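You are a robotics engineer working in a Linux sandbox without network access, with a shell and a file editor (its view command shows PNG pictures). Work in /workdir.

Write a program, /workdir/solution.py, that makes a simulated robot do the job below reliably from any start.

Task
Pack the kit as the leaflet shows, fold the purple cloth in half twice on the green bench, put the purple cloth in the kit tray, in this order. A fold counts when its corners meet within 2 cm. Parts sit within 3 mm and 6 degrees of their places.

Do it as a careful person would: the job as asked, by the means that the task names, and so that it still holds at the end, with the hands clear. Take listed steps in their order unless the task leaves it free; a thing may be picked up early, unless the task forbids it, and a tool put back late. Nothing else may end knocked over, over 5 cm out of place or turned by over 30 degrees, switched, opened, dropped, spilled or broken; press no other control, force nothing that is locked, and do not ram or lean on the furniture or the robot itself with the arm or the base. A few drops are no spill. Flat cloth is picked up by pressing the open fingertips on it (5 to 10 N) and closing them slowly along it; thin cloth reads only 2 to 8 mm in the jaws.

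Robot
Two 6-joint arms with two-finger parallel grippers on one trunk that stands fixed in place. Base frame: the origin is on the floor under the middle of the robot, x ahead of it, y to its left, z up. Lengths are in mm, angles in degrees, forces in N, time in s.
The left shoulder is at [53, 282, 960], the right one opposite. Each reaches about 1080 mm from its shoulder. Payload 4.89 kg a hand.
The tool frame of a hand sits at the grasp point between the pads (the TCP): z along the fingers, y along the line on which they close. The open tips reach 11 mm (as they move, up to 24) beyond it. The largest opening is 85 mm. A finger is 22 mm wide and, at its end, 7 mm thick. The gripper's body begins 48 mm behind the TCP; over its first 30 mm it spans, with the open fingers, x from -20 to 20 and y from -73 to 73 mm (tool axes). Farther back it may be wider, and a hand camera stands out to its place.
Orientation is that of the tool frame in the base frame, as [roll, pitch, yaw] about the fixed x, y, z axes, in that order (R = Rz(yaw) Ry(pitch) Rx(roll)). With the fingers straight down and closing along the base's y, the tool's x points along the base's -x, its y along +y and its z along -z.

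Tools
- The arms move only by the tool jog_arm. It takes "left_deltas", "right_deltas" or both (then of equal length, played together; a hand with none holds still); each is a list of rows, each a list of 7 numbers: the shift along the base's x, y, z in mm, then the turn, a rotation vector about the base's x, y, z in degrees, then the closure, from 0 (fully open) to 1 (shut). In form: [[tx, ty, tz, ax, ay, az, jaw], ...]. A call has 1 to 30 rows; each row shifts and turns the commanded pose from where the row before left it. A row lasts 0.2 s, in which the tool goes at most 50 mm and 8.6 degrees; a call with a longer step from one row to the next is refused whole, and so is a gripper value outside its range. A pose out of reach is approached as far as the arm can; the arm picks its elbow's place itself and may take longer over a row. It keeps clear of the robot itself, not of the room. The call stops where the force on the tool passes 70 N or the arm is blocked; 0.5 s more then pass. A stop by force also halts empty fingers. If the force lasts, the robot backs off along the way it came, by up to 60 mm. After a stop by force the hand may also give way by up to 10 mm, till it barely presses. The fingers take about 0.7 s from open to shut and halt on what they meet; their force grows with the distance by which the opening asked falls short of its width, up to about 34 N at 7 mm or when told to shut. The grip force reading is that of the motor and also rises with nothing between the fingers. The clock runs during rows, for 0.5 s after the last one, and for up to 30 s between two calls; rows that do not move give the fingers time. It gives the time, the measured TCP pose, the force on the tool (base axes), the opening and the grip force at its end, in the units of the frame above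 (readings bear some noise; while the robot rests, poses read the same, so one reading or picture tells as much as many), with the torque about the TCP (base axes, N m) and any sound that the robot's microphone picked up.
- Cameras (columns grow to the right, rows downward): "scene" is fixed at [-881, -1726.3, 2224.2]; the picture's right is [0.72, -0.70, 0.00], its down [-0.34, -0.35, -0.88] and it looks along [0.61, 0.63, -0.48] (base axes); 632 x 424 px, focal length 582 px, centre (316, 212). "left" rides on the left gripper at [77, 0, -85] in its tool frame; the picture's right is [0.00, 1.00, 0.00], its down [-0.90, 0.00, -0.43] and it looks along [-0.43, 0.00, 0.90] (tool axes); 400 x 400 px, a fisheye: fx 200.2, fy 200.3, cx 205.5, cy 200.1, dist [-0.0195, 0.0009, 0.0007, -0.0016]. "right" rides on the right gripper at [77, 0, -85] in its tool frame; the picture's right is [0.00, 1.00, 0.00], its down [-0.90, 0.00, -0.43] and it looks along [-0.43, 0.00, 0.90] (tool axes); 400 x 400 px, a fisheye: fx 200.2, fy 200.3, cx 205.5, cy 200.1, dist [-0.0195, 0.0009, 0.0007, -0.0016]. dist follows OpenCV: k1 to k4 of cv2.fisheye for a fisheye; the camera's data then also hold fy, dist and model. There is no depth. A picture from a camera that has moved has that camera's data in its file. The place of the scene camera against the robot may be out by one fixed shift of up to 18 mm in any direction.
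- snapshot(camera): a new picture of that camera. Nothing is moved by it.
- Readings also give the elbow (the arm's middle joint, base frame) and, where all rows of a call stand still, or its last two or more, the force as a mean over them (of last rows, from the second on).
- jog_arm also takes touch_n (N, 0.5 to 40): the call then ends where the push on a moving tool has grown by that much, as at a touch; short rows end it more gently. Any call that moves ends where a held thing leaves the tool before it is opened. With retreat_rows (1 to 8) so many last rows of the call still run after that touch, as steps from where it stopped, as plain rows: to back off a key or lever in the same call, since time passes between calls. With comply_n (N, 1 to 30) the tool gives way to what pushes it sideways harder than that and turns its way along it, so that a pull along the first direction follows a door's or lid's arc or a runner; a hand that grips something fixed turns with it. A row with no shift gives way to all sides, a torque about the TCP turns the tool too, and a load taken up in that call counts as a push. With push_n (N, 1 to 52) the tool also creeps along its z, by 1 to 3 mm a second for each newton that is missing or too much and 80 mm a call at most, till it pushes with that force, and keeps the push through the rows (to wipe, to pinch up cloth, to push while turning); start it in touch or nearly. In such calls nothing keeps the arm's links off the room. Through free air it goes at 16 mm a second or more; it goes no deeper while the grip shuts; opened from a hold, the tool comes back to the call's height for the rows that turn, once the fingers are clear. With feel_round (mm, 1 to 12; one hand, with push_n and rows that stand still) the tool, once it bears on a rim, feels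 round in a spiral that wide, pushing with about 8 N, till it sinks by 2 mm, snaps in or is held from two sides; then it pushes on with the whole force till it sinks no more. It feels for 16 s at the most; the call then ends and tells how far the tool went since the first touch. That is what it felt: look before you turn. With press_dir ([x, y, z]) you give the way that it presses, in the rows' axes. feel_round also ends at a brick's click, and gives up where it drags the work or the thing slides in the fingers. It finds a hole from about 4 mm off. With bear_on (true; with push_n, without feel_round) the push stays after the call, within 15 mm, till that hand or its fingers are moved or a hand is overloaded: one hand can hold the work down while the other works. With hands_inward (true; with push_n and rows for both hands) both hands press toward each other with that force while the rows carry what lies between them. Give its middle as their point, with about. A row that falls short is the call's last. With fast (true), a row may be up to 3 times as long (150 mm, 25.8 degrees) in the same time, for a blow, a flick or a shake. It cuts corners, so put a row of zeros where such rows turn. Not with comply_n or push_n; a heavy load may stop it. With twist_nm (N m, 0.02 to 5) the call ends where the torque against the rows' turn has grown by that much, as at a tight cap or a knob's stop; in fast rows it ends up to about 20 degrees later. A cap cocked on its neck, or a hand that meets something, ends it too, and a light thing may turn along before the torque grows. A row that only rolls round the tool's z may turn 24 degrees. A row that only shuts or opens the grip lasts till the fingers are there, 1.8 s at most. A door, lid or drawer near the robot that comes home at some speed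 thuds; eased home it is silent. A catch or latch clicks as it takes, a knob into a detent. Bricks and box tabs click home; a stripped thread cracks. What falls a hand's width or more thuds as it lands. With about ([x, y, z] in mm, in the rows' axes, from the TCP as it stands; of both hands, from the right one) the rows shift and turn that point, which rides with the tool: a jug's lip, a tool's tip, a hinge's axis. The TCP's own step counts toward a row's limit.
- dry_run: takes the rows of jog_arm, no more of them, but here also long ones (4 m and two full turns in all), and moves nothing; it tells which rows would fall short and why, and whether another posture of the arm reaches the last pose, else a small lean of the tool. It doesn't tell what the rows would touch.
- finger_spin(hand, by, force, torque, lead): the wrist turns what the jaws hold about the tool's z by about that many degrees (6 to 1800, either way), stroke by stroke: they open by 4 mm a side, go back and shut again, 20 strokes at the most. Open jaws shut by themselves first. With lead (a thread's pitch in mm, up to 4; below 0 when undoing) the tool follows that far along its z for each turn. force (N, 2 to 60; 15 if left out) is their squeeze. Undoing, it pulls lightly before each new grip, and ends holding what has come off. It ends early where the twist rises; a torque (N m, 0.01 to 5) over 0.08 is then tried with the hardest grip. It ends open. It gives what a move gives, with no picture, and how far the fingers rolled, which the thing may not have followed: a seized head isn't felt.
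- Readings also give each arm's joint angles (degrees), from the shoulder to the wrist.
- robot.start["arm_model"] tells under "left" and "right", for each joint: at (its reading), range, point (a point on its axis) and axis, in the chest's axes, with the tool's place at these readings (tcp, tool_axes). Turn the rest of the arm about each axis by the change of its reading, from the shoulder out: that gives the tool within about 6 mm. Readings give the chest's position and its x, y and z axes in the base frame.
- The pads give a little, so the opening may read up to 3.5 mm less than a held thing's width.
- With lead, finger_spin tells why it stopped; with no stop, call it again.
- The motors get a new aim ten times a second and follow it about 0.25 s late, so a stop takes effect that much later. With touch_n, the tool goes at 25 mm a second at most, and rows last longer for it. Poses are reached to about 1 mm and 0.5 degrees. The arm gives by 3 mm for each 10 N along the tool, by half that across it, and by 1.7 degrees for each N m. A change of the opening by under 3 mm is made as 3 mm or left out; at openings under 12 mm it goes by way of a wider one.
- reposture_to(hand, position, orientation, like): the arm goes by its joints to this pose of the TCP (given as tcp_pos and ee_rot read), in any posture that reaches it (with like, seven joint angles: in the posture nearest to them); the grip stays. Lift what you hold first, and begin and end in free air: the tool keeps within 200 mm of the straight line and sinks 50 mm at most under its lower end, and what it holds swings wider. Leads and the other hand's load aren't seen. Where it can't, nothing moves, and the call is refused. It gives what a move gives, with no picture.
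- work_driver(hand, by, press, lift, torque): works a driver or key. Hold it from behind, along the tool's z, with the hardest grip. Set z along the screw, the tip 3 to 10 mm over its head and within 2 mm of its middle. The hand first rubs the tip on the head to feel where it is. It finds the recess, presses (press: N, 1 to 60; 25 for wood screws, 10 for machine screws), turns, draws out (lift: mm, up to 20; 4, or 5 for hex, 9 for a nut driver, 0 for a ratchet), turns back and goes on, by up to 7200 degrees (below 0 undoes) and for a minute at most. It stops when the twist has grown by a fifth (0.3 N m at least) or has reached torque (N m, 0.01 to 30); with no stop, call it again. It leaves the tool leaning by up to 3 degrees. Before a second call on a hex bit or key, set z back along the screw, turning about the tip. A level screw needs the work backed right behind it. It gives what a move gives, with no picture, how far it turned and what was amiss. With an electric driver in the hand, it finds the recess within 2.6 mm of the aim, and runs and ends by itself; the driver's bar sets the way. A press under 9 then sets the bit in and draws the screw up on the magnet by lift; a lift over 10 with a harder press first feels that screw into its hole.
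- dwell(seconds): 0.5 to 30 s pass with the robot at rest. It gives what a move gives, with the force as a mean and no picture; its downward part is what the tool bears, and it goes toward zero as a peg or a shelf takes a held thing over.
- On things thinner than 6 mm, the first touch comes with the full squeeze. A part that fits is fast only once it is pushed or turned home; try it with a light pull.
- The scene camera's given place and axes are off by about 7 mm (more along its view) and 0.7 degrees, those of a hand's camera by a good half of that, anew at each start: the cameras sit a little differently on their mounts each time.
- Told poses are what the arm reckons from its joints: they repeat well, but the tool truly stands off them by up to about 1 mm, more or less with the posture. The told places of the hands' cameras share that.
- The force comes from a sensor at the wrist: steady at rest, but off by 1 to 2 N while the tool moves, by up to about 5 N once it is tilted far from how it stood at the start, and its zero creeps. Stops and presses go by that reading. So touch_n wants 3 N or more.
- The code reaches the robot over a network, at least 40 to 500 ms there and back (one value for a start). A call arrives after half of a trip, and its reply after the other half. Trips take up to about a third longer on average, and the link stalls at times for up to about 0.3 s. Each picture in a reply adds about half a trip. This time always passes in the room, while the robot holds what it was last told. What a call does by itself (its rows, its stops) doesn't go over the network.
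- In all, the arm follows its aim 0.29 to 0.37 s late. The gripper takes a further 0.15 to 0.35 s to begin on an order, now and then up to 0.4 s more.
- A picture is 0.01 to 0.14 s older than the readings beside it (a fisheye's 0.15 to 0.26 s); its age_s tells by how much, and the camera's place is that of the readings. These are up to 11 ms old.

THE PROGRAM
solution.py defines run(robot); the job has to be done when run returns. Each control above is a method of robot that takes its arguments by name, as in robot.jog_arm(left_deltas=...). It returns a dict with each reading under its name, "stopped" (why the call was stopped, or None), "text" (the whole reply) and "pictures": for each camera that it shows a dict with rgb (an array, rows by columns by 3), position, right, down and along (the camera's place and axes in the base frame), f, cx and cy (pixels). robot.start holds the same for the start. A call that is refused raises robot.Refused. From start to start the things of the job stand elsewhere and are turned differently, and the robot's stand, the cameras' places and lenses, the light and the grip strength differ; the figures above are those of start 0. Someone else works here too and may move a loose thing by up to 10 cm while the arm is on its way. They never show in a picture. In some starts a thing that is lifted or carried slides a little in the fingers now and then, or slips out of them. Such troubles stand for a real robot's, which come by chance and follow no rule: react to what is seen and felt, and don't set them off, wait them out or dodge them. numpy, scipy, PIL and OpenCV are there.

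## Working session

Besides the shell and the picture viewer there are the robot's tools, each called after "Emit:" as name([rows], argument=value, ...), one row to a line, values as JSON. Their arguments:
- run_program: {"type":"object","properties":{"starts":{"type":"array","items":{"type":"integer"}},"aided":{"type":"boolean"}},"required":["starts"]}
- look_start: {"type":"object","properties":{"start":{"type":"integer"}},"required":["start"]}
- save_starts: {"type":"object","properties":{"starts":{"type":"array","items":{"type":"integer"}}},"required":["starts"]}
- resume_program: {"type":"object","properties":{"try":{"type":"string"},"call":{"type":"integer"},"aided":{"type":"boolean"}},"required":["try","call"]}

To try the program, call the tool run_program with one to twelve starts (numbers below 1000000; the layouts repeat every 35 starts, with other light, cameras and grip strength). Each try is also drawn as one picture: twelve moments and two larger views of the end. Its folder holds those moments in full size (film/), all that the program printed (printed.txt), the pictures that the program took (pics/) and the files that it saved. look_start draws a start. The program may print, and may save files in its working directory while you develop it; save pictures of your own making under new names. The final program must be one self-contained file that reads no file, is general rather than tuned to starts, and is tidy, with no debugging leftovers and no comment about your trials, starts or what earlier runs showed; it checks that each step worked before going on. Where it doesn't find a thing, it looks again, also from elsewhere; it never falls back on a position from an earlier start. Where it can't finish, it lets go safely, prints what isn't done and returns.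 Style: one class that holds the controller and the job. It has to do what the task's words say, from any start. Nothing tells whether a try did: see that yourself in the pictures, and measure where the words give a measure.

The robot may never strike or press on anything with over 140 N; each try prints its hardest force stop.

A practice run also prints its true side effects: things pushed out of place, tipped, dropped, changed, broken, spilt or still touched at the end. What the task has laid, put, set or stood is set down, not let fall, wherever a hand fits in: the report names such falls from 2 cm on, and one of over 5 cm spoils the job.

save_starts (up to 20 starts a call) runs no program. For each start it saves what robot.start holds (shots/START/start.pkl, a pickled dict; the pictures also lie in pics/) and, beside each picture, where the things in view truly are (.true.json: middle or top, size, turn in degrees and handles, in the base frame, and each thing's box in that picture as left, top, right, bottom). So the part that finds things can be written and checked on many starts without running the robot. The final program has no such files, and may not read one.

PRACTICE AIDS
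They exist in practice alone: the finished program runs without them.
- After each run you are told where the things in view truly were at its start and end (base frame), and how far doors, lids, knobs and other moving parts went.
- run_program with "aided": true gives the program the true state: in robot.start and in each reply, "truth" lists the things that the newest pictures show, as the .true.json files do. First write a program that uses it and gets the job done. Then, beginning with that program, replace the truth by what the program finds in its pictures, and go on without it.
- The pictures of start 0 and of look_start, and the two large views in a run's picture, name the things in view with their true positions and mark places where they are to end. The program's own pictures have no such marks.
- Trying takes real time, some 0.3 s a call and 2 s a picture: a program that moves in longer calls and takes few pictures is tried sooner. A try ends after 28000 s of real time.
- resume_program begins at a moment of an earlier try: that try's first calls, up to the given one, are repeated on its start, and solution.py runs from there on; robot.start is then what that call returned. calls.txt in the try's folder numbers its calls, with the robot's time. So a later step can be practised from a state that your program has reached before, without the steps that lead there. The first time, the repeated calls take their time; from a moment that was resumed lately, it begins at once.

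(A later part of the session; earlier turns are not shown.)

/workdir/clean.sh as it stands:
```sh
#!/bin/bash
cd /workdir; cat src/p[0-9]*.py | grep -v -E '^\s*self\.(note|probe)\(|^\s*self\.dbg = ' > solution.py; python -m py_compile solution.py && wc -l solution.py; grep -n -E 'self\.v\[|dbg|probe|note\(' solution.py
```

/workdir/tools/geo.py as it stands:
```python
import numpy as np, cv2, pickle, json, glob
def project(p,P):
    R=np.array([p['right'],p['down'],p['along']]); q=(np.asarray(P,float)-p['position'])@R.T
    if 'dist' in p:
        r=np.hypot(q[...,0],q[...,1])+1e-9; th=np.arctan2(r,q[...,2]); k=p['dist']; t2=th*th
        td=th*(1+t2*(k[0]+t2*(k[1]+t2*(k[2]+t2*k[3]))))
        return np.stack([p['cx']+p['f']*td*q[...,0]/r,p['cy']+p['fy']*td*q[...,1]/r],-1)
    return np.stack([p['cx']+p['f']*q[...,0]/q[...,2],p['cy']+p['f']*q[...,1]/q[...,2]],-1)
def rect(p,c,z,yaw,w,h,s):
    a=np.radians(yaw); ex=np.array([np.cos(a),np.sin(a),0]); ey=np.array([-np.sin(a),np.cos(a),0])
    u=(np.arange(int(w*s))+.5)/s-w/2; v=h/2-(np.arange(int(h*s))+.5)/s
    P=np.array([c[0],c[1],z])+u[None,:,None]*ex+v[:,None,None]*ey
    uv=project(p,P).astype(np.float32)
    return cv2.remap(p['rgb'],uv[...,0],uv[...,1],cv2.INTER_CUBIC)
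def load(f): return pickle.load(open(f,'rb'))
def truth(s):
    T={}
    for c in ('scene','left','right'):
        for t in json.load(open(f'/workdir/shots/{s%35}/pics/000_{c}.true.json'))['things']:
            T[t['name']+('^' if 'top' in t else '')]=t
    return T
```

```bash
cd /workdir; cat src/p6_cloth_see* src/p7_cloth* | tail -n +261; cat src/dbg.py src/x1.py src/x2.py
```

```text
    def halves_match(self, corners):
        """Whether each hand has drawn in the corners on both sides of its pinch by about as much."""
        yaw = self.yaw_of(corners)
        ahead = heading(yaw)
        for hand, pair in (("left", (0, 3)), ("right", (1, 2))):
            view = self.look(hand)
            ends = [self.see_corner(view, corners[k] + drawn * ahead, yaw + 135 + 90 * k)
                    for k, drawn in zip(pair, (15, -15))]
            uneven = 0 if any(end is None for end in ends) else (np.mean(ends, 0) - corners[[*pair]].mean(0)) @ ahead
            self.probe("half" + hand, uneven=uneven)
            if abs(uneven) > 6.5:
                return False
        return True

    def hang_over_edge(self, strip):
        """Turns the doubled cloth end on to the robot and slides that end over the bench's edge.

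        Gives how far left the outermost stripe of the hanging end is, and the far left corner on the bench.
        """
        x, wall = self.edge + CLOTH / 2 + 4, self.tray_wall()
        y = min(wall + 150, np.sqrt(1040 ** 2 - (self.edge + 120) ** 2) - 372)
        yaw = bearing(strip[3] - strip[2]) - 90
        self.slide(strip[2:].mean(0) - 64 * heading(yaw), yaw - 90, [(x, wall + 160), (x, wall + 150), (x, y)], 0)
        strip = self.see_cloth((x, y))
        yaw = bearing(strip[3] - strip[0])
        start = strip[0] + (OVERHANG + 28) * heading(yaw) - 68 * heading(yaw + 90)
        self.slide(start, yaw, [(self.edge + 25, y)], 0)
        wanted = np.array([self.edge + CLOTH - OVERHANG, y + CLOTH / 4])
        for aside in (30, 60, 0):
            view = self.look_from("left", (self.edge + 130, y + aside, 955), attitude(0, 0))
            far = self.see_corner(view, wanted, 45)
            if far is not None and abs(far[0] - wanted[0]) < 12:
                return self.see_flap(wanted[1]), far
            if far is not None:
                self.slide(far - [120, CLOTH / 4], 0, [wanted - [120, CLOTH / 4]], 0)
        raise Failure("the cloth does not hang over the bench's edge as it should")

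    @staticmethod
    def sideways(hand, inward, lean, roll):
        """Tool axes for a hand that points at the cloth from its own side, mirrored for the other hand."""
        return attitude(-SIDE[hand] * inward, lean, ROLL[hand] + SIDE[hand] * roll)

    def take_flap(self, ys, z):
        """Closes both hands on the hanging flap by its faces, each from its own side."""
        gaps = {"left": 48, "right": 66}

        def leg(back, out, shut=False):
            poses = {}
            for hand in HANDS:
                axes = self.sideways(hand, 52, 80, 14)
                point = np.array([self.edge + 36.4 - 0.633 * gaps[hand], ys[hand] + SIDE[hand] * out, z])
                poses[hand] = self.tips_at(point - back * axes[:, 2], axes, 0 if shut else gaps[hand])
            return poses

        self.play(*({"right": ([560, -50, 950], attitude(60, 20, roll), None)} for roll in (-60, 60)),
                  {"left": ([self.edge - 40, ys["left"] + 120, 850], self.sideways("left", 52, 35, 0), gaps["left"]),
                   "right": ([self.edge - 60, ys["right"] - 160, 860], self.sideways("right", 52, 40, 45), gaps["right"])},
                  leg(70, 14), step=30)
        for _ in range(3):
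            self.play(leg(25, 12), step=30)
            self.play(leg(-3, 0), step=10, touch_n=8)
            self.reading = self.robot.dwell(seconds=0.5)
            self.play({**leg(0, 0, shut=True), "rows": 6}, {"rows": 3})
            if self.has_cloth(*HANDS):
                return
            self.play({**leg(0, 0), "rows": 5})
            z += 5
        raise Failure("the hanging end of the cloth cannot be taken")

    def draw_out(self, hand):
        """Opens the fingers a little and draws them out sideways from between the cloth's layers."""
        self.go(hand, gap=14, rows=3)
        self.play(*({hand: (self.pose(hand)[0] + [10, SIDE[hand] * out, up], None, None)}
                    for out, up in ((24, 6), (44, 60))), step=8)

    def fold_twice(self, strip):
        """Takes the doubled cloth by its near end and turns that over onto the far end."""
        stripe, far = self.hang_over_edge(strip)
        ys = {"left": stripe - 22.5, "right": stripe - 102.5}
        z = BENCH - max(52, CLOTH - 12 - (far[0] - self.edge))
        self.take_flap(ys, z)
        self.probe("took")
        lowest = {"left": 0, "right": BENCH + (46 if ys["right"] - self.tray_wall() < 90 else 21)}

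        def leg(x, level, roll, share, slack):
            return {hand: self.tips_at(
                [x, ys[hand] - SIDE[hand] * slack, max(level, lowest[hand] * (share > 0.5))],
                self.sideways(hand, 52 + share * {"left": 23, "right": 6}[hand], 80 - 32 * min(1, 1.3 * share),
                              min(roll, {"left": 255, "right": 260}[hand]))) for hand in HANDS}

        crease = far[0] - CLOTH / 2 - 2
        self.play(leg(self.edge - 22, z + 6, 34, 0, 3.6), leg(self.edge - 30, BENCH - 5, 90, 0.1, 12),
                  leg(self.edge - 22, BENCH + 35, 135, 0.2, 12), leg(self.edge + 15, BENCH + 75, 165, 0.35, 12),
                  leg(crease, BENCH + 98, 185, 0.5, 12), step=12)
        seen = self.see_corner(self.look("left"), far - [8, 0], 45)       # the far end gives a little
        far = far - [8, 0] if seen is None else seen
        self.probe("up", far=far, flap=stripe)
        shift = far[1] - 31 - ys["left"]
        ys = {hand: y + shift for hand, y in ys.items()}
        self.play(leg(crease + 65, BENCH + 65, 215, 0.8, 9.6), leg(far[0] - 28, BENCH + 32, 270, 1, 4.8),
                  leg(far[0] - 20, BENCH + 14, 270, 1, 2), step=10)
        self.probe("laid")
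        self.draw_out("right")
        self.probe("open")
        pin = np.array([far[0] - 45, ys["left"] - 48])      # hold the layers down while the other hand leaves
        self.press({"right": (pin, self.steepest("right", at(pin, BENCH + 50), 58, 25, -80))}, 14, 5, BENCH + 12)
        self.probe("pin")
        self.draw_out("left")
        self.rise("right", BENCH + 90)
        self.play({"left": ([self.edge + 100, ys["left"] + 20, 880], self.sideways("left", 30, 20, 100), None),
                   "right": ([600, -50, 950], attitude(60, 20, -90), None)})
        square = self.see_cloth(far - CLOTH / 4, 190)
        if np.abs(self.sides_of(square) - CLOTH / 2).max() > 28:
            raise Failure("the second fold has not come out right")
        return square

    def fold_cloth(self):
        near = self.see_cloth().mean(0)
        self.find_edge(near[1])
        self.square = self.fold_twice(self.fold_once(near))

    def offer_corner(self, square, way):
        """Turns the folded cloth and slides it till its loose corners stick out over the bench's edge.

        They now point along the bearing way; it gives their place at the end.
        """
        def turn_left(middle, corner):
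            return (CORNER_WAY - bearing(corner - middle) + 180) % 360 - 180

        outward = heading(CORNER_WAY)
        wanted = np.array([self.edge - CORNER_OUT, max(square[:, 1].mean(), self.tray_wall() + 150) + 60])
        middle, corner = square.mean(0), square[np.argmax(square @ heading(way))]
        for _ in range(3):      # turn it first, while the bench bears all of it
            end, spin = np.array([self.edge + 130, wanted[1] - 46]), turn_left(middle, corner)
            self.slide(middle, -spin / 2, [end] * 3, spin / 2)
            square = self.see_cloth(end, 190)
            middle, corner = square.mean(0), square[np.argmax(square @ outward)]
            if abs(turn_left(middle, corner)) < 25:
                break
        diagonal = np.linalg.norm(corner - square[np.argmin(square @ outward)])
        spin, end = turn_left(middle, corner), wanted - np.linalg.norm(corner - middle) * outward
        for _ in range(3):      # the loose corners droop now, so go by the one opposite them
            self.slide(middle, -spin / 2, [end], spin / 2)
            square = self.see_cloth(end, 190)
            corner = square[np.argmin(square @ outward)] + diagonal * outward
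            self.probe("edge", want=wanted, seen=square, est=corner)
            if abs(corner[0] - wanted[0]) < 6:
                return corner
            middle, spin, end = end, 0, end + wanted - corner
        raise Failure("the folded cloth does not slide to the bench's edge")

    def take_corner(self, corner):
        """Closes the level left hand on the corners that stick out, one finger below and one above."""
        axes, ahead = attitude(-50, 78, 90), heading(-50)
        tip = corner + (self.edge - 10.5 - corner[0]) / ahead[0] * ahead

        def leg(back, up, gap=None):
            return {"left": self.tips_at(at(tip - back * ahead, BENCH + up), axes, gap)}

        self.play({"left": (at(tip - 90 * ahead, 860), attitude(-50, 30, 45), 44)}, leg(70, 40), leg(55, -6), step=30)
        self.play(leg(0, -6), step=10)
        self.play({**leg(0, 4, 0), "rows": 8}, {"rows": 3})
        self.probe("pinched")
        if not self.has_cloth("left"):
            self.play({**leg(0, -6, 44), "rows": 5}, leg(55, -6), leg(70, 40), step=15)
            self.go("left", at(tip, 900), attitude(-30, 10, 20))
            return False
        self.play(*({"left": self.tips_at(at(tip + forward * heading(CORNER_WAY - 180), BENCH + up),
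                                          attitude(-50, lean, 90))}
                    for forward, up, lean in ((5, 35, 60), (50, 110, 25), (85, 175, 10), (85, 240, 10))), step=14)
        return True

    def lay_in_tray(self):
        """Lets the hanging cloth down into the compartment, far corner first, and draws it out flat."""
        yaw = bearing(self.tray_axes[0]) % 180 - 90
        diagonal, toward = heading(yaw - 45), yaw - 45 - 50 - (CORNER_WAY - 180)
        end = self.on_tray(0, COMPARTMENT_V) + 4 * heading(yaw) - 18 * heading(yaw + 90) - 70 * diagonal

        def leg(xy, up):
            point = at(xy, TRAY_FLOOR + up)
            return {"left": self.tips_at(point, self.steepest("left", point, toward, 15, 90))}

        self.play({**leg(end + 70 * diagonal, 235), "right": ([600, -250, 950], None, None)}, step=25)
        if not self.has_cloth("left"):
            raise Failure("the cloth has slipped from the fingers")
        self.play(leg(end + 145 * diagonal, 170), step=14)
        self.play(*(leg(end + forward * diagonal, up)
                    for forward, up in ((112, 148), (62, 113), (26, 74), (2, 35), (0, 10))), step=10)
        self.probe("down")
        self.go("left", gap=16, rows=5)
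        self.play(*(leg(end - back * heading(toward), up) for back, up in ((24, 22), (30, 70))), step=6)

    def stow_cloth(self):
        """Takes the folded cloth by its four loose corners, so that they stay together,
        and lays it into the tray's compartment."""
        self.find_tray("left")
        square, way = self.square, 45
        for _ in range(3):
            if self.take_corner(self.offer_corner(square, way)):
                break
            square, way = self.see_cloth(square.mean(0), 190), CORNER_WAY
        else:
            raise Failure("the folded cloth cannot be taken")
        self.lay_in_tray()
        middle = self.on_tray(0, COMPARTMENT_V)
        view = self.look_from("left", at(middle, 950), attitude(-20, 12))
        lying = self.cloth_corners(view, middle, 170, TRAY_FLOOR + 5)
        if lying is None or (np.abs((lying - middle) @ self.tray_axes.T) > COMPARTMENT_HALF + 10).any():
            raise Failure("the cloth does not lie in the compartment")


import pickle, traceback
class Spy:
    def __init__(s, robot): s.r = robot; s.start = robot.start; s.Refused = robot.Refused; s.truth = {}; s.n = 0; s.calls = 0; s.take(robot.start)
    def take(s, r):
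        for t in r.get('truth') or []:
            s.truth[t['name'] + ('^' if 'top' in t else '')] = t
    def __getattr__(s, k):
        f = getattr(s.r, k)
        def g(**kw):
            r = f(**kw); s.take(r); s.last = r; s.calls += 1
            if r.get('stopped') and ('left the tool' not in r['stopped'] or 'right hand' in r['stopped']) and 'as much as was asked' not in r['stopped'] and 'it sank' not in r['stopped']: print(f' #{s.calls} STOP', r['stopped'][11:60], end=' ')
            if any('reach' in x for x in r): print(f'#{s.calls} REACH', end=' ')
            if k == 'jog_arm':
                for x in r:
                    if 'sound' in x or 'heard' in x or 'microph' in x: print(f'   #{s.calls}', x, str(r[x])[:80])
            return r
        return g
class Dev(KitPacker):
    def look(s, hand):
        v = super().look(hand); r = s.robot; r.n += 1
        import sys
        fr = sys._getframe(1); fr = fr.f_back if fr.f_code.co_name == 'look_from' else fr
        d = dict(v.lens); d.update(cam=hand, tag=fr.f_code.co_name, truth=r.last.get('truth'), mount=s.mount[hand], call=r.calls,
                                   read={k: x for k, x in s.reading.items() if k not in ('pictures', 'truth', 'text', 'arm_model')})
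        pickle.dump(d, open(f'v{r.n:03d}_{hand}_{d["tag"]}.pkl', 'wb'))
        return v
    def note(s, tag, hand, v):
        if v is None or np.abs(v).max() > 2.5:
            print(f' #{s.robot.calls}', tag, I(v), *([s.dbg] if tag == 'down' else []), end=' ')
    def calibrate(s, hand):
        super().calibrate(hand); t = s.robot.truth.get('kit tray')
    def pack_part(s, part):
        print(f'{part.kind[0]}{part.slot}', end=''); super().pack_part(part)
    def find_again(s, part):
        print('AGAIN', s.robot.n, end=' '); super().find_again(part); print(part.xy.round(), end=' ')
def run(robot):
    d = Dev(Spy(robot))
    try: d.work()
    except Exception: print(traceback.format_exc()[-700:])
def I(v): return None if v is None else np.round(v).astype(int).tolist()
def spread(C): return int(round(np.linalg.norm(C[:, None] - C, axis=-1).max()))
class Dev2(Dev):
    def C(s):
        t = s.robot.truth.get('purple cloth'); return None if t is None else np.array(t['own_corners'])
    def stow_cloth(s):
        super().stow_cloth(); s.prc('f3')
    def prc(s, tag):
        C = s.C()
        if C is not None: M = C - C.mean(0); print('\n ', tag, spread(C), 'x', I(M[:, 0]), 'y', I(M[:, 1]), 'z', I(C[:, 2] - 741), end=' ')
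    def find_edge(s, y):
        super().find_edge(y); t = s.robot.truth.get('green bench^'); print('edge', t and round(s.edge - t['top'][0] + 283, 1), end=' ')
    def plan_first_fold(s):
        r = super().plan_first_fold(); print('plan', round(r[0][1] - s.tray_wall()), round(r[0][0] - s.edge), r[1:], end=' '); return r
    def lay_out(s, *a):
        c = super().lay_out(*a); C = s.C(); print('flat', C is not None and I((c - C[:, :2]).mean(0)), end=' '); return c
    def halves_match(s, spots, corners, ahead):
        if SAVE: s.look('left'); s.look('right')
        return super().halves_match(spots, corners, ahead)
    def fold_once(s, near):
        c = super().fold_once(near); C = s.C()
        if C is not None: print('\n  f1', I((C[0] - C[3])[:2]), I((C[1] - C[2])[:2]), end=' ')
        return c
    def see_flap(s, y):
        c = super().see_flap(y); C = s.C(); print('flap', c is not None and C is not None and round(c - C[[0, 3], 1].mean(), 1), end=' '); return c
    def see_corner(s, view, near, way):
        c = super().see_corner(view, near, way); C = s.C(); print('far', c is not None and C is not None and I(c - C[1:3, :2].mean(0)), end=' '); return c
    def fold_twice(s, strip):
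        c = super().fold_twice(strip); s.prc('f2'); C = s.C(); print('seen', C is not None and I(c[3] - C[:, :2].mean(0)), end=''); return c
    def cloth_only(s):
        s.calibrate('left')
        s.play({"left": ([600, 520, 1030], attitude(0, 0), None), "right": ([700, -220, 1000], attitude(-70, 0), None)}, {"right": ([600, -150, 960], attitude(50, 20, 180), None)})
        s.leaflet_foot = 980; s.fold_cloth(); s.stow_cloth()
SAVE = True; MODE = 'work'
def run(robot):
    d = Dev2(Spy(robot))
    try: getattr(d, MODE)()
    except Exception: print(traceback.format_exc()[-500:])
import os, json
DEF = dict(full=0, spin=1, pats=[], px=45, py=48, spy=0)
def variant():
    for f in sorted(os.listdir('/workdir/tmp/q')):
        try: os.rename('/workdir/tmp/q/'+f,'/workdir/tmp/qd/'+f)
        except OSError as e: continue
        v = json.load(open('/workdir/tmp/qd/'+f)); return {**DEF, **v}
    return DEF
LOG = {}
class X(Dev2):
    def C(s):
        C = super().C(); return None if C is None else np.roll(C, s.v['spin'], 0)
    def rec(s, tag, **k):
        t = s.robot.truth.get('purple cloth')
        if tag in LOG: old = LOG.pop(tag); LOG[tag + '_' + str(old['call'])] = old
        LOG[tag] = dict(C=s.C(), t=t, L=s.pose('left'), R=s.pose('right'), gap=[s.reading[h + '_finger_gap'] for h in HANDS], E=s.edge, tray=(s.tray_middle, s.tray_axes), call=s.robot.calls, mount=s.mount['left'], **k)
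        pickle.dump(LOG, open('log.pkl', 'wb'))
    def probe(s, tag, **k):
        if tag not in ('up', 'top1', 'down1', 'before', 'edge', 'open', 'pin', 'halfleft', 'halfright') or s.v['spy']: s.look('left')
        if s.v['spy'] and tag in ('edge', 'in', 'pinched', 'hang'):
            if tag == 'edge': c = at(k['want'], 745); s.go('right', c + [-70, -150, 60], attitude(60, 62, 180), 85)
            s.look('right')
        s.rec(tag, **k)
    def prc(s, tag, **k): s.rec(tag, **k); print(tag, spread(s.C()), end=' ')
    def see_flap(s, y):
        c = KitPacker.see_flap(s, y); s.rec('flap', seen=c); return c
    def halves_match(s, *a): return KitPacker.halves_match(s, *a)
    def see_corner(s, *a): return KitPacker.see_corner(s, *a)
    def calibrate(s, h): KitPacker.calibrate(s, h)
    def find_edge(s, y): KitPacker.find_edge(s, y)
    def plan_first_fold(s): return KitPacker.plan_first_fold(s)
    def lay_out(s, *a):
        c = KitPacker.lay_out(s, *a); s.rec('flat', seen=c); return c
    def fold_once(s, near):
        c = KitPacker.fold_once(s, near); s.rec('f1', seen=c); return c
    def fold_twice(s, strip):
        c = KitPacker.fold_twice(s, strip); s.prc('f2', seen=c); return c
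    def pat(s, i, s0, s1, g0, g1, f):
        C = s.C(); k = C[:, :2].mean(0); D = unit(k - s.robot.truth['purple cloth']['centre'][:2]); A = attitude(bearing(D), 0)
        s.press({'left': (k - s0 * D, A)}, g0, f, TRAY_FLOOR + 8)
        p = s.pose('left')[0]
        if s1 != s0 or g0 != g1: s.go('left', p + at((s0 - s1) * D, 0), None, g1, rows=8, push_n=f, press_dir=DOWNWARD)
        s.go('left', s.pose('left')[0] + 50 * UP, step=15)
        s.look_from('left', at(k - 60 * D, 930), A); s.prc(f'pat{i}')
    def cloth_only(s):
        LOG['v'] = s.v
        s.calibrate('left')
        s.play({"left": ([600, 520, 1030], attitude(0, 0), None), "right": ([700, -220, 1000], attitude(-70, 0), None)}, {"right": ([600, -150, 960], attitude(50, 20, 180), None)})
        s.leaflet_foot = 980; s.fold_cloth(); s.stow_cloth()
        for i, v in enumerate(s.v['pats']): s.pat(i, *v)
SAVE = False
def resumed(d, robot):
    import glob
    for f in glob.glob('/workdir/runs/05[4-9]_*/log.pkl') + glob.glob('/workdir/runs/0[6-9]*/log.pkl'):
        L = pickle.load(open(f, 'rb'))
        if 'f2' in L and 'seen' in L['f2'] and np.allclose(L['f2']['L'][0], robot.start['left_tcp_pos'], atol=0.3):
            g = L['f2']; d.edge = g['E']; d.tray_middle, d.tray_axes = g['tray']; d.square = g['seen']; d.leaflet_foot = 980
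            d.mount['left'] = g.get('mount') if 'mount' in g else pickle.load(open(sorted(glob.glob(f[:-7] + 'v*see_cloth.pkl'))[-1], 'rb'))['mount']
            d.gap = {h: min(85, robot.start[h + '_finger_gap']) for h in HANDS}; LOG['v'] = d.v; LOG['f2'] = {k: x for k, x in g.items() if k != 'seen'}
            return True
def run(robot):
    d = X(Spy(robot)); d.v = variant()
    try:
        if robot.start['time'] < 1 and d.v['full']: LOG['v'] = d.v; d.work()
        elif robot.start['time'] < 1: d.cloth_only()
        else: assert resumed(d, robot); d.stow_cloth()
    except Exception: print(traceback.format_exc()[-300:])
class Y(Dev):
    def name_of(s, part):
        return min((t for t in s.robot.truth.values() if part.kind in t['name']), key=lambda t: np.linalg.norm(np.array(t['centre'][:2]) - part.xy))['name']
    def pack_part(s, part):
        name = s.name_of(part); rng = s.rng
        plan = s.plan_packing('right', part)
        if not plan: return
        take, put, grip = plan
        if not s.take('right', part, take, grip): print('miss', end=' '); return
        p = s.pose('right')[0]
        if len(s.done) in (2, 7): p = at(s.on_tray(rng.uniform(-60, 60), -60), p[2])
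        s.go('right', p, turn(at(heading(rng.uniform(0, 360)), 0), 12) @ take); s.go('right', gap=60)
        s.robot.dwell(seconds=2)
        s.look_from('right', at(p, 1000) - [20, 20, 0], attitude(50, 25, 180)); t = s.robot.truth[name]
        s.view_it(t['centre']); t = s.robot.truth[name]
        s.done.append(name); print(name.split()[-3 + (part.kind == 'spool')], t['tilt'], I(np.array(t['centre']) - p), end='; ')
    def view_it(s, c): s.look_from('right', at(c, 905), attitude(50, 25, 180))
def run(robot):
    d = Y(Spy(robot)); d.rng = np.random.default_rng(int(robot.start['left_tcp_pos'][0] * 10)); d.done = []
    try: d.pack_kit()
    except Exception: print(traceback.format_exc()[-300:])
```

```bash
cd /workdir; ./clean.sh
```

```text
1324 solution.py
```

Emit:
run_program(starts=[73,74,75,76,77,78])

```text
start 73: the program ran to its end; ended at 686 s after 419 calls; force stops 0; side effects: none; picture: runs/063_start73/film.png
truly, at the start (base frame, mm): kit tray middle [780.0, 107.0, 769.0], turned -92.0 degrees; short black spool middle [815.0, -190.0, 766.0], turned 113.0 degrees; short red spool middle [784.0, -66.0, 766.0], turned 127.0 degrees; short teal spool middle [698.0, -227.0, 766.0], turned -17.0 degrees; short purple spool middle [847.0, -83.0, 766.0], turned 129.0 degrees; short white spool middle [766.0, -130.0, 766.0], turned -72.0 degrees; yellow bead tube middle [904.0, -166.0, 768.0], turned 63.0 degrees; pink bead tube middle [843.0, -263.0, 768.0], turned -50.0 degrees; blue bead tube middle [669.0, -52.0, 768.0], turned 122.0 degrees; orange bead tube middle [636.0, -245.0, 768.0], turned -24.0 degrees; green bead tube middle [847.0, -136.0, 768.0], turned 96.0 degrees; purple cloth middle [833.0, 392.0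, 741.0], its own corners [[661.0, 483.0, 741.0], [736.0, 234.0, 741.0], [990.0, 305.0, 741.0], [916.0, 553.0, 741.0]], 100% lying open; green bench top [875.0, 310.0, 740.0], turned -90.0 degrees; kit tray top [721.0, 109.0, 745.0], turned -92.0 degrees
truly, at the end (base frame, mm): kit tray middle [781.0, 107.0, 769.0], turned -92.0 degrees; short black spool middle [896.0, 186.0, 790.0], turned 73.0 degrees; short red spool middle [894.0, 144.0, 790.0], turned 131.0 degrees; short teal spool middle [893.0, 102.0, 790.0], turned -68.0 degrees; short purple spool middle [891.0, 60.0, 790.0], turned 124.0 degrees; short white spool middle [889.0, 19.0, 790.0], turned -57.0 degrees; yellow bead tube middle [835.0, 189.0, 773.0], turned 74.0 degrees; pink bead tube middle [833.0, 147.0, 773.0], turned -46.0 degrees; blue bead tube middle [831.0, 105.0, 773.0], turned 127.0 degrees; orange bead tube middle [828.0, 62.0, 773.0], turned -19.0 degrees; green bead tube middle [827.0, 21.0, 773.0], turned 106.0 degrees; purple cloth middle [723.0, 122.0, 750.0], its own corners [[665.0, 184.0, 755.0], [669.0, 174.0, 753.0], [667.0, 169.0, 753.0], [663.0, 175.0, 754.0]], 26% lying open; green bench top [875.0, 310.0, 740.0], turned -90.0 degrees; kit tray top [722.0, 109.0, 745.0], turned -92.0 degrees; class kit leaflet middle [1053.0, -50.0, 873.0], turned -90.0 degrees
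The kit is packed, and the folded cloth lies in the tray.

start 74: the program ran to its end; ended at 732 s after 414 calls; force stops 0; side effects: none; picture: runs/063_start74/film.png
truly, at the start (base frame, mm): kit tray middle [783.0, 128.0, 769.0], turned -90.0 degrees; short black spool middle [699.0, -196.0, 766.0], turned 9.0 degrees; short red spool middle [711.0, -77.0, 766.0], turned 36.0 degrees; short teal spool middle [878.0, -116.0, 766.0], turned -152.0 degrees; short purple spool middle [820.0, -82.0, 766.0], turned 84.0 degrees; short white spool middle [697.0, -271.0, 766.0], turned -112.0 degrees; yellow bead tube middle [752.0, -218.0, 768.0], turned 126.0 degrees; pink bead tube middle [793.0, -282.0, 768.0], turned -140.0 degrees; blue bead tube middle [877.0, -241.0, 768.0], turned 27.0 degrees; orange bead tube middle [875.0, -181.0, 768.0], turned -158.0 degrees; green bead tube middle [753.0, -130.0, 768.0], turned 169.0 degrees; purple cloth middle [797.0, 443.0, 741.0], its own corners [[644.0, 565.0, 741.0], [672.0, 306.0, 741.0], [935.0, 328.0, 741.0], [908.0, 585.0, 741.0]], 100% lying open; green bench top [875.0, 310.0, 740.0], turned -90.0 degrees; kit tray top [724.0, 128.0, 745.0], turned -90.0 degrees; class kit leaflet middle [1047.0, -68.0, 873.0], turned -92.0 degrees
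truly, at the end (base frame, mm): kit tray middle [782.0, 128.0, 769.0], turned -90.0 degrees; short black spool middle [893.0, 213.0, 790.0], turned 4.0 degrees; short red spool middle [893.0, 171.0, 790.0], turned 80.0 degrees; short teal spool middle [894.0, 128.0, 790.0], turned -162.0 degrees; short purple spool middle [894.0, 87.0, 790.0], turned 109.0 degrees; short white spool middle [894.0, 45.0, 790.0], turned -92.0 degrees; yellow bead tube middle [831.0, 212.0, 773.0], turned 156.0 degrees; pink bead tube middle [832.0, 170.0, 773.0], turned -130.0 degrees; blue bead tube middle [832.0, 128.0, 773.0], turned 37.0 degrees; orange bead tube middle [831.0, 86.0, 773.0], turned -149.0 degrees; green bead tube middle [832.0, 45.0, 773.0], turned 179.0 degrees; purple cloth middle [724.0, 147.0, 750.0], its own corners [[660.0, 198.0, 746.0], [666.0, 191.0, 747.0], [659.0, 182.0, 747.0], [654.0, 190.0, 747.0]], 27% lying open; green bench top [875.0, 310.0, 740.0], turned -90.0 degrees; kit tray top [723.0, 128.0, 745.0], turned -90.0 degrees; class kit leaflet middle [1047.0, -68.0, 873.0], turned -92.0 degrees
The kit is packed, and the folded cloth lies in the tray.

start 75: the program ran to its end; ended at 818 s after 431 calls; force stops 0; side effects: none; picture: runs/063_start75/film.png
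truly, at the start (base frame, mm): kit tray middle [769.0, 120.0, 769.0], turned -88.0 degrees; short black spool middle [808.0, -188.0, 766.0], turned 63.0 degrees; short red spool middle [881.0, -42.0, 766.0], turned 159.0 degrees; short teal spool middle [700.0, -291.0, 766.0], turned -154.0 degrees; short purple spool middle [782.0, -41.0, 766.0], turned 101.0 degrees; short white spool middle [712.0, -53.0, 766.0], turned 93.0 degrees; yellow bead tube middle [780.0, -110.0, 768.0], turned -165.0 degrees; pink bead tube middle [661.0, -132.0, 768.0], turned 7.0 degrees; blue bead tube middle [732.0, -184.0, 768.0], turned 63.0 degrees; orange bead tube middle [772.0, -270.0, 768.0], turned 158.0 degrees; green bead tube middle [659.0, -43.0, 768.0], turned -127.0 degrees; purple cloth middle [780.0, 447.0, 741.0], its own corners [[643.0, 586.0, 741.0], [641.0, 326.0, 741.0], [904.0, 317.0, 741.0], [907.0, 576.0, 741.0]], 100% lying open; green bench top [875.0, 310.0, 740.0], turned -90.0 degrees; kit tray top [711.0, 117.0, 745.0], turned -88.0 degrees
truly, at the end (base frame, mm): kit tray middle [770.0, 121.0, 769.0], turned -88.0 degrees; short black spool middle [878.0, 209.0, 790.0], turned 37.0 degrees; short red spool middle [880.0, 167.0, 790.0], turned 174.0 degrees; short teal spool middle [881.0, 125.0, 790.0], turned -140.0 degrees; short purple spool middle [883.0, 83.0, 790.0], turned 85.0 degrees; short white spool middle [884.0, 41.0, 790.0], turned 88.0 degrees; yellow bead tube middle [816.0, 207.0, 773.0], turned -151.0 degrees; pink bead tube middle [819.0, 165.0, 773.0], turned 17.0 degrees; blue bead tube middle [820.0, 122.0, 773.0], turned 73.0 degrees; orange bead tube middle [821.0, 81.0, 773.0], turned 168.0 degrees; green bead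 tube middle [823.0, 39.0, 773.0], turned -112.0 degrees; purple cloth middle [715.0, 122.0, 750.0], its own corners [[648.0, 177.0, 746.0], [653.0, 167.0, 747.0], [651.0, 170.0, 749.0], [650.0, 166.0, 750.0]], 26% lying open; green bench top [875.0, 310.0, 740.0], turned -90.0 degrees; kit tray top [711.0, 119.0, 745.0], turned -88.0 degrees; class kit leaflet middle [1044.0, -46.0, 873.0], turned -90.0 degrees
The kit is packed, and the folded cloth lies in the tray.

start 76: the program ran to its end; ended at 691 s after 421 calls; force stops 0; side effects: none; picture: runs/063_start76/film.png
truly, at the start (base frame, mm): kit tray middle [830.0, 59.0, 769.0], turned -89.0 degrees; short black spool middle [931.0, -146.0, 766.0], turned 156.0 degrees; short red spool middle [837.0, -202.0, 766.0], turned 90.0 degrees; short teal spool middle [833.0, -123.0, 766.0], turned -69.0 degrees; short purple spool middle [706.0, -272.0, 766.0], turned 120.0 degrees; short white spool middle [929.0, -294.0, 766.0], turned -123.0 degrees; yellow bead tube middle [694.0, -192.0, 768.0], turned 175.0 degrees; pink bead tube middle [945.0, -220.0, 768.0], turned -1.0 degrees; blue bead tube middle [753.0, -367.0, 768.0], turned 132.0 degrees; orange bead tube middle [704.0, -147.0, 768.0], turned 87.0 degrees; green bead tube middle [764.0, -269.0, 768.0], turned -136.0 degrees; purple cloth middle [851.0, 364.0, 741.0], its own corners [[701.0, 489.0, 741.0], [724.0, 231.0, 741.0], [986.0, 245.0, 741.0], [966.0, 504.0, 741.0]], 100% lying open; green bench top [925.0, 260.0, 740.0], turned -90.0 degrees; kit tray top [771.0, 58.0, 745.0], turned -89.0 degrees
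truly, at the end (base frame, mm): kit tray middle [829.0, 64.0, 769.0], turned -89.0 degrees; short black spool middle [939.0, 151.0, 790.0], turned 102.0 degrees; short red spool middle [940.0, 108.0, 790.0], turned 61.0 degrees; short teal spool middle [941.0, 66.0, 790.0], turned -58.0 degrees; short purple spool middle [942.0, 25.0, 790.0], turned 166.0 degrees; short white spool middle [943.0, -17.0, 790.0], turned -108.0 degrees; yellow bead tube middle [877.0, 149.0, 773.0], turned 174.0 degrees; pink bead tube middle [878.0, 106.0, 773.0], turned 9.0 degrees; blue bead tube middle [879.0, 65.0, 773.0], turned 142.0 degrees; orange bead tube middle [880.0, 23.0, 773.0], turned 88.0 degrees; green bead tube middle [880.0, -19.0, 773.0], turned -121.0 degrees; purple cloth middle [770.0, 67.0, 751.0], its own corners [[706.0, 126.0, 746.0], [713.0, 115.0, 747.0], [710.0, 124.0, 750.0], [706.0, 116.0, 749.0]], 27% lying open; green bench top [925.0, 260.0, 740.0], turned -90.0 degrees; kit tray top [770.0, 62.0, 745.0], turned -89.0 degrees; class kit leaflet middle [1103.0, -100.0, 873.0], turned -90.0 degrees
The kit is packed, and the folded cloth lies in the tray.

start 77: the program ran to its end; ended at 716 s after 446 calls; force stops 0; side effects: none; picture: runs/063_start77/film.png
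truly, at the start (base frame, mm): kit tray middle [823.0, 48.0, 769.0], turned -86.0 degrees; short black spool middle [919.0, -148.0, 766.0], turned 176.0 degrees; short red spool middle [838.0, -355.0, 766.0], turned 71.0 degrees; short teal spool middle [937.0, -291.0, 766.0], turned 130.0 degrees; short purple spool middle [704.0, -347.0, 766.0], turned -54.0 degrees; short white spool middle [807.0, -167.0, 766.0], turned 32.0 degrees; yellow bead tube middle [862.0, -112.0, 768.0], turned 70.0 degrees; pink bead tube middle [724.0, -182.0, 768.0], turned -152.0 degrees; blue bead tube middle [765.0, -310.0, 768.0], turned -45.0 degrees; orange bead tube middle [818.0, -236.0, 768.0], turned -161.0 degrees; green bead tube middle [738.0, -257.0, 768.0], turned 172.0 degrees; purple cloth middle [868.0, 353.0, 741.0], its own corners [[769.0, 521.0, 741.0], [702.0, 270.0, 741.0], [955.0, 196.0, 741.0], [1022.0, 446.0, 741.0]], 100% lying open; green bench top [925.0, 260.0, 740.0], turned -90.0 degrees; kit tray top [764.0, 44.0, 745.0], turned -86.0 degrees
truly, at the end (base frame, mm): kit tray middle [823.0, 49.0, 769.0], turned -86.0 degrees; short black spool middle [928.0, 141.0, 790.0], turned -173.0 degrees; short red spool middle [931.0, 99.0, 790.0], turned 86.0 degrees; short teal spool middle [934.0, 57.0, 790.0], turned 145.0 degrees; short purple spool middle [937.0, 16.0, 790.0], turned -39.0 degrees; short white spool middle [940.0, -26.0, 790.0], turned 22.0 degrees; yellow bead tube middle [867.0, 137.0, 773.0], turned 85.0 degrees; pink bead tube middle [869.0, 95.0, 773.0], turned -152.0 degrees; blue bead tube middle [872.0, 53.0, 773.0], turned -20.0 degrees; orange bead tube middle [875.0, 11.0, 773.0], turned -170.0 degrees; green bead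 tube middle [878.0, -31.0, 773.0], turned -173.0 degrees; purple cloth middle [764.0, 49.0, 752.0], its own corners [[698.0, 108.0, 746.0], [704.0, 98.0, 747.0], [703.0, 99.0, 749.0], [702.0, 94.0, 750.0]], 26% lying open; green bench top [925.0, 260.0, 740.0], turned -90.0 degrees; kit tray top [764.0, 45.0, 745.0], turned -86.0 degrees; class kit leaflet middle [1091.0, -128.0, 873.0], turned -90.0 degrees
The kit is packed, and the folded cloth lies in the tray.

start 78: the program ran to its end; ended at 675 s after 425 calls; force stops 0; side effects: none; picture: runs/063_start78/film.png
truly, at the start (base frame, mm): kit tray middle [781.0, 61.0, 769.0], turned -91.0 degrees; short black spool middle [764.0, -240.0, 766.0], turned 116.0 degrees; short red spool middle [798.0, -104.0, 766.0], turned 16.0 degrees; short teal spool middle [669.0, -225.0, 766.0], turned 117.0 degrees; short purple spool middle [672.0, -334.0, 766.0], turned 88.0 degrees; short white spool middle [890.0, -168.0, 766.0], turned -74.0 degrees; yellow bead tube middle [719.0, -325.0, 768.0], turned 85.0 degrees; pink bead tube middle [872.0, -106.0, 768.0], turned -141.0 degrees; blue bead tube middle [799.0, -158.0, 768.0], turned -10.0 degrees; orange bead tube middle [688.0, -98.0, 768.0], turned -77.0 degrees; green bead tube middle [789.0, -343.0, 768.0], turned 167.0 degrees; purple cloth middle [849.0, 367.0, 741.0], its own corners [[759.0, 540.0, 741.0], [679.0, 293.0, 741.0], [928.0, 205.0, 741.0], [1009.0, 452.0, 741.0]], 100% lying open; green bench top [875.0, 260.0, 740.0], turned -90.0 degrees; kit tray top [722.0, 62.0, 745.0], turned -91.0 degrees
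truly, at the end (base frame, mm): kit tray middle [780.0, 61.0, 769.0], turned -91.0 degrees; short black spool middle [893.0, 144.0, 790.0], turned 116.0 degrees; short red spool middle [893.0, 102.0, 790.0], turned 5.0 degrees; short teal spool middle [892.0, 60.0, 790.0], turned 136.0 degrees; short purple spool middle [891.0, 18.0, 790.0], turned 154.0 degrees; short white spool middle [891.0, -24.0, 790.0], turned -54.0 degrees; yellow bead tube middle [831.0, 144.0, 773.0], turned 95.0 degrees; pink bead tube middle [831.0, 103.0, 773.0], turned -136.0 degrees; blue bead tube middle [830.0, 60.0, 773.0], turned -5.0 degrees; orange bead tube middle [829.0, 18.0, 773.0], turned -72.0 degrees; green bead tube middle [829.0, -23.0, 773.0], turned 177.0 degrees; purple cloth middle [724.0, 68.0, 752.0], its own corners [[658.0, 127.0, 746.0], [664.0, 114.0, 747.0], [663.0, 114.0, 748.0], [658.0, 112.0, 749.0]], 25% lying open; green bench top [875.0, 260.0, 740.0], turned -90.0 degrees; kit tray top [721.0, 62.0, 745.0], turned -91.0 degrees; class kit leaflet middle [1044.0, -106.0, 873.0], turned -89.0 degrees
The kit is packed, and the folded cloth lies in the tray.
```

```bash
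cd /workdir; mkdir -p keep; cp solution.py keep/solution_063.py; cp -r src keep/src_063; ls runs/063_start73; python - <<'E'
import numpy as np
for n,C in {73:[[665,184,755],[669,174,753],[667,169,753],[663,175,754]],74:[[660,198,746],[666,191,747],[659,182,747],[654,190,747]],75:[[648,177,746],[653,167,747],[651,170,749],[650,166,750]],76:[[706,126,746],[713,115,747],[710,124,750],[706,116,749]],77:[[698,108,746],[704,98,747],[703,99,749],[702,94,750]],78:[[658,127,746],[664,114,747],[663,114,748],[658,112,749]]}.items():
    C=np.array(C,float); print(n, np.linalg.norm(C[:,None]-C,axis=-1).max().round(1))
E
```

```text
calls.txt
film
film.png
pics
printed.txt
solution.py
73 15.3
74 16.1
75 11.9
76 13.1
77 15.1
78 15.3
```

View /workdir/runs/063_start73/film.png

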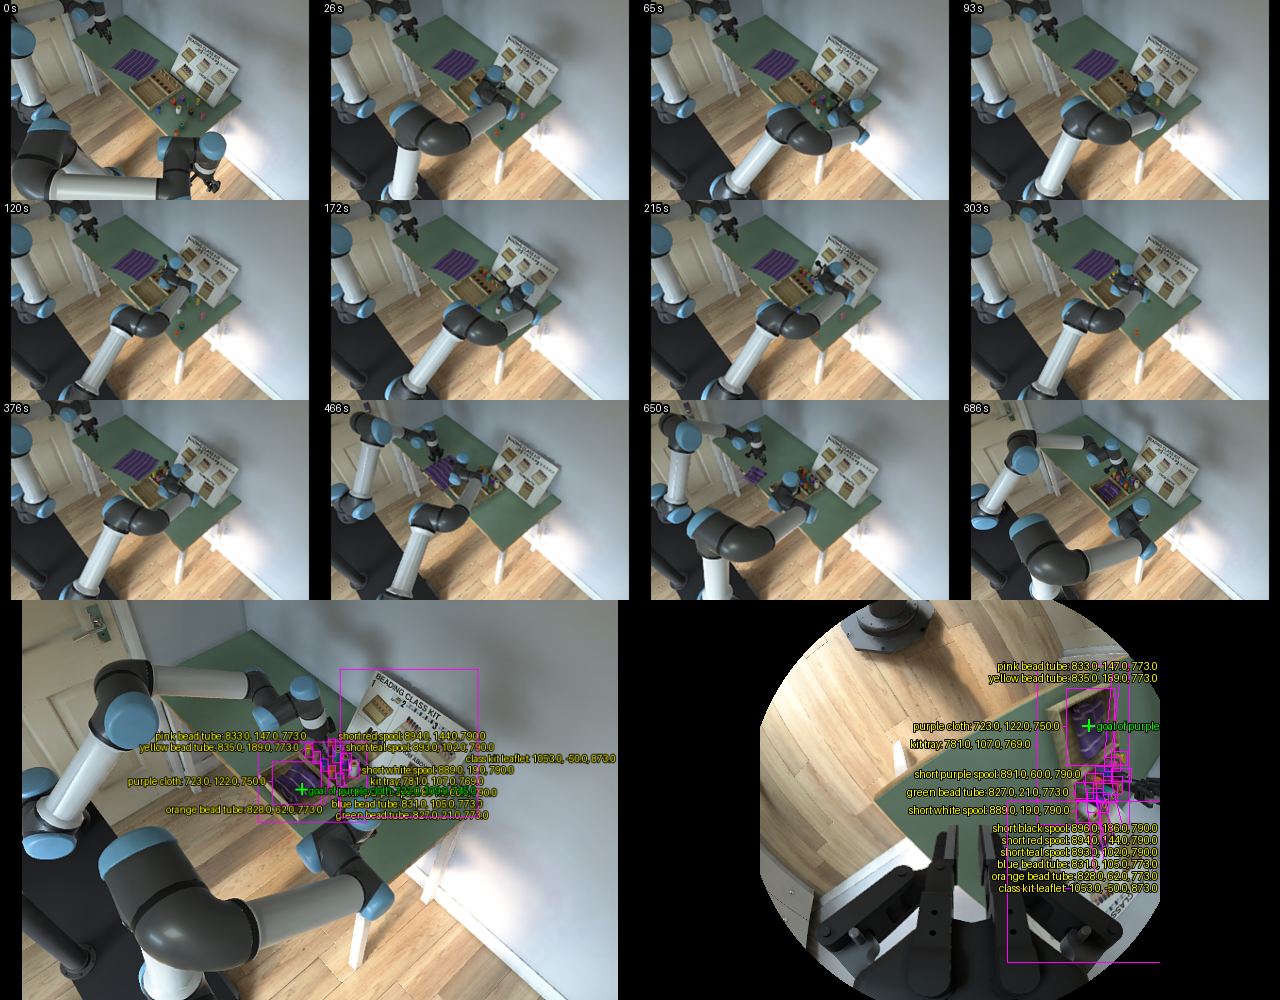

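```bash
cd /workdir; cat tmp/t11.py; ls runs/062_start2 | head -80; cat runs/062_start*/printed.txt | cut -c1-900
```

```text
import sys,glob,pickle; sys.path[:0]=['/workdir/tools','/workdir']
from geo import *; from mont import mont
import solution as S
def lying(runs='062'):
  for f in sorted(glob.glob(f'/workdir/runs/{runs}_*/v*view_it.pkl')):
    p=pickle.load(open(f,'rb')); k=S.KitPacker.__new__(S.KitPacker); k.mount={'right':p['mount']}; v=k.as_view('right',p)
    t=min((t for t in p['truth'] if 'tilt' in t and ('spool' in t['name'] or 'tube' in t['name'])),key=lambda t:np.linalg.norm(np.array(t['centre'][:2])-v.origin[:2]))
    if t['tilt']: yield f,p,k,v,t
if __name__=='__main__':
  ims=[];labs=[]
  for f,p,k,v,t in lying():
    im=k.plan_view(v,t['centre'][2],np.array(t['centre']),45)[0]; ims.append(np.ascontiguousarray(np.clip(im,0,255).astype(np.uint8)[::-1,::-1])); labs.append(f.split('/')[-2][9:]+' '+t['name'][:12]+f" {t['yaw']:.0f}")
  mont(ims,'/workdir/tmp/a.png',7,2.6,labels=labs)
calls.txt
film
film.png
pics
printed.txt
solution.py
v001_left_find_tray.pkl
v002_left_find_tray.pkl
v003_left_calibrate.pkl
v004_left_calibrate.pkl
v005_left_calibrate.pkl
v006_right_find_tray.pkl
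v007_right_calibrate.pkl
v008_right_calibrate.pkl
v009_right_calibrate.pkl
v010_right_survey.pkl
v011_right_survey.pkl
v012_right_survey.pkl
v013_right_read_leaflet.pkl
v014_right_take.pkl
v015_right_take.pkl
v016_right_take.pkl
v017_right_take.pkl
v018_right_pack_part.pkl
v019_right_view_it.pkl
v020_right_take.pkl
v021_right_take.pkl
v022_right_pack_part.pkl
v023_right_view_it.pkl
v024_right_take.pkl
v025_right_take.pkl
v026_right_pack_part.pkl
v027_right_view_it.pkl
v028_right_take.pkl
v029_right_take.pkl
v030_right_pack_part.pkl
v031_right_view_it.pkl
v032_right_take.pkl
v033_right_take.pkl
v034_right_pack_part.pkl
v035_right_view_it.pkl
v036_right_take.pkl
v037_right_take.pkl
v038_right_pack_part.pkl
v039_right_view_it.pkl
v040_right_take.pkl
v041_right_take.pkl
v042_right_pack_part.pkl
v043_right_view_it.pkl
v044_right_take.pkl
v045_right_take.pkl
v046_right_pack_part.pkl
v047_right_view_it.pkl
v048_right_take.pkl
v049_right_take.pkl
v050_right_pack_part.pkl
v051_right_view_it.pkl
miss    #63 heard thud
red 0 [7, 0, -109]; teal 0 [7, 21, -110]; purple 0 [-11, -2, -104]; white 0 [16, 10, -110]; yellow 90 [-10, -30, -130]; pink 90 [-44, 21, -131]; blue 90 [23, -18, -130]; orange 90 [-39, 44, -126];    #247 heard thud
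green 90 [51, -27, -130]; black 0 [-20, -13, -110];    #79 heard thud
red 0 [0, -12, -110]; teal 0 [-4, -7, -105];    #125 heard thud
purple 0 [32, 1, -109]; miss yellow 90 [28, -1, -130];  #179 STOP row 4 (right hand): the force on the tool passed  pink 90 [6, 73, -130]; blue 90 [0, -52, -130]; orange 90 [40, 20, -126];    #243 heard thud
green 90 [69, 19, -130]; black 0 [13, 11, -110];    #73 heard thud
red 0 [-1, -10, -110]; teal 0 [11, -3, -104];    #119 heard thud
purple 0 [12, 14, -109]; white 0 [21, 5, -110];    #165 heard thud
yellow 90 [32, -20, -131];    #188 heard thud
pink 90 [-52, -6, -131]; blue 90 [-1, -74, -126]; orange 90 [49, 5, -130]; #256 REACH green 90 [-36, -92, -131];    #62 heard thud
black 0 [15, -6, -110]; miss  #90 STOP row 4 (right hand): the held thing left the tool; teal 0 [3, 6, -109]; #115 REACH purple 90 [-71, -237, -119]; white 0 [13, -8, -109]; yellow 90 [79, 53, -132]; pink 90 [-67, -11, -130]; blue 180 [80, -12, -114]; orange 90 [48, 21, -126]; miss 
```

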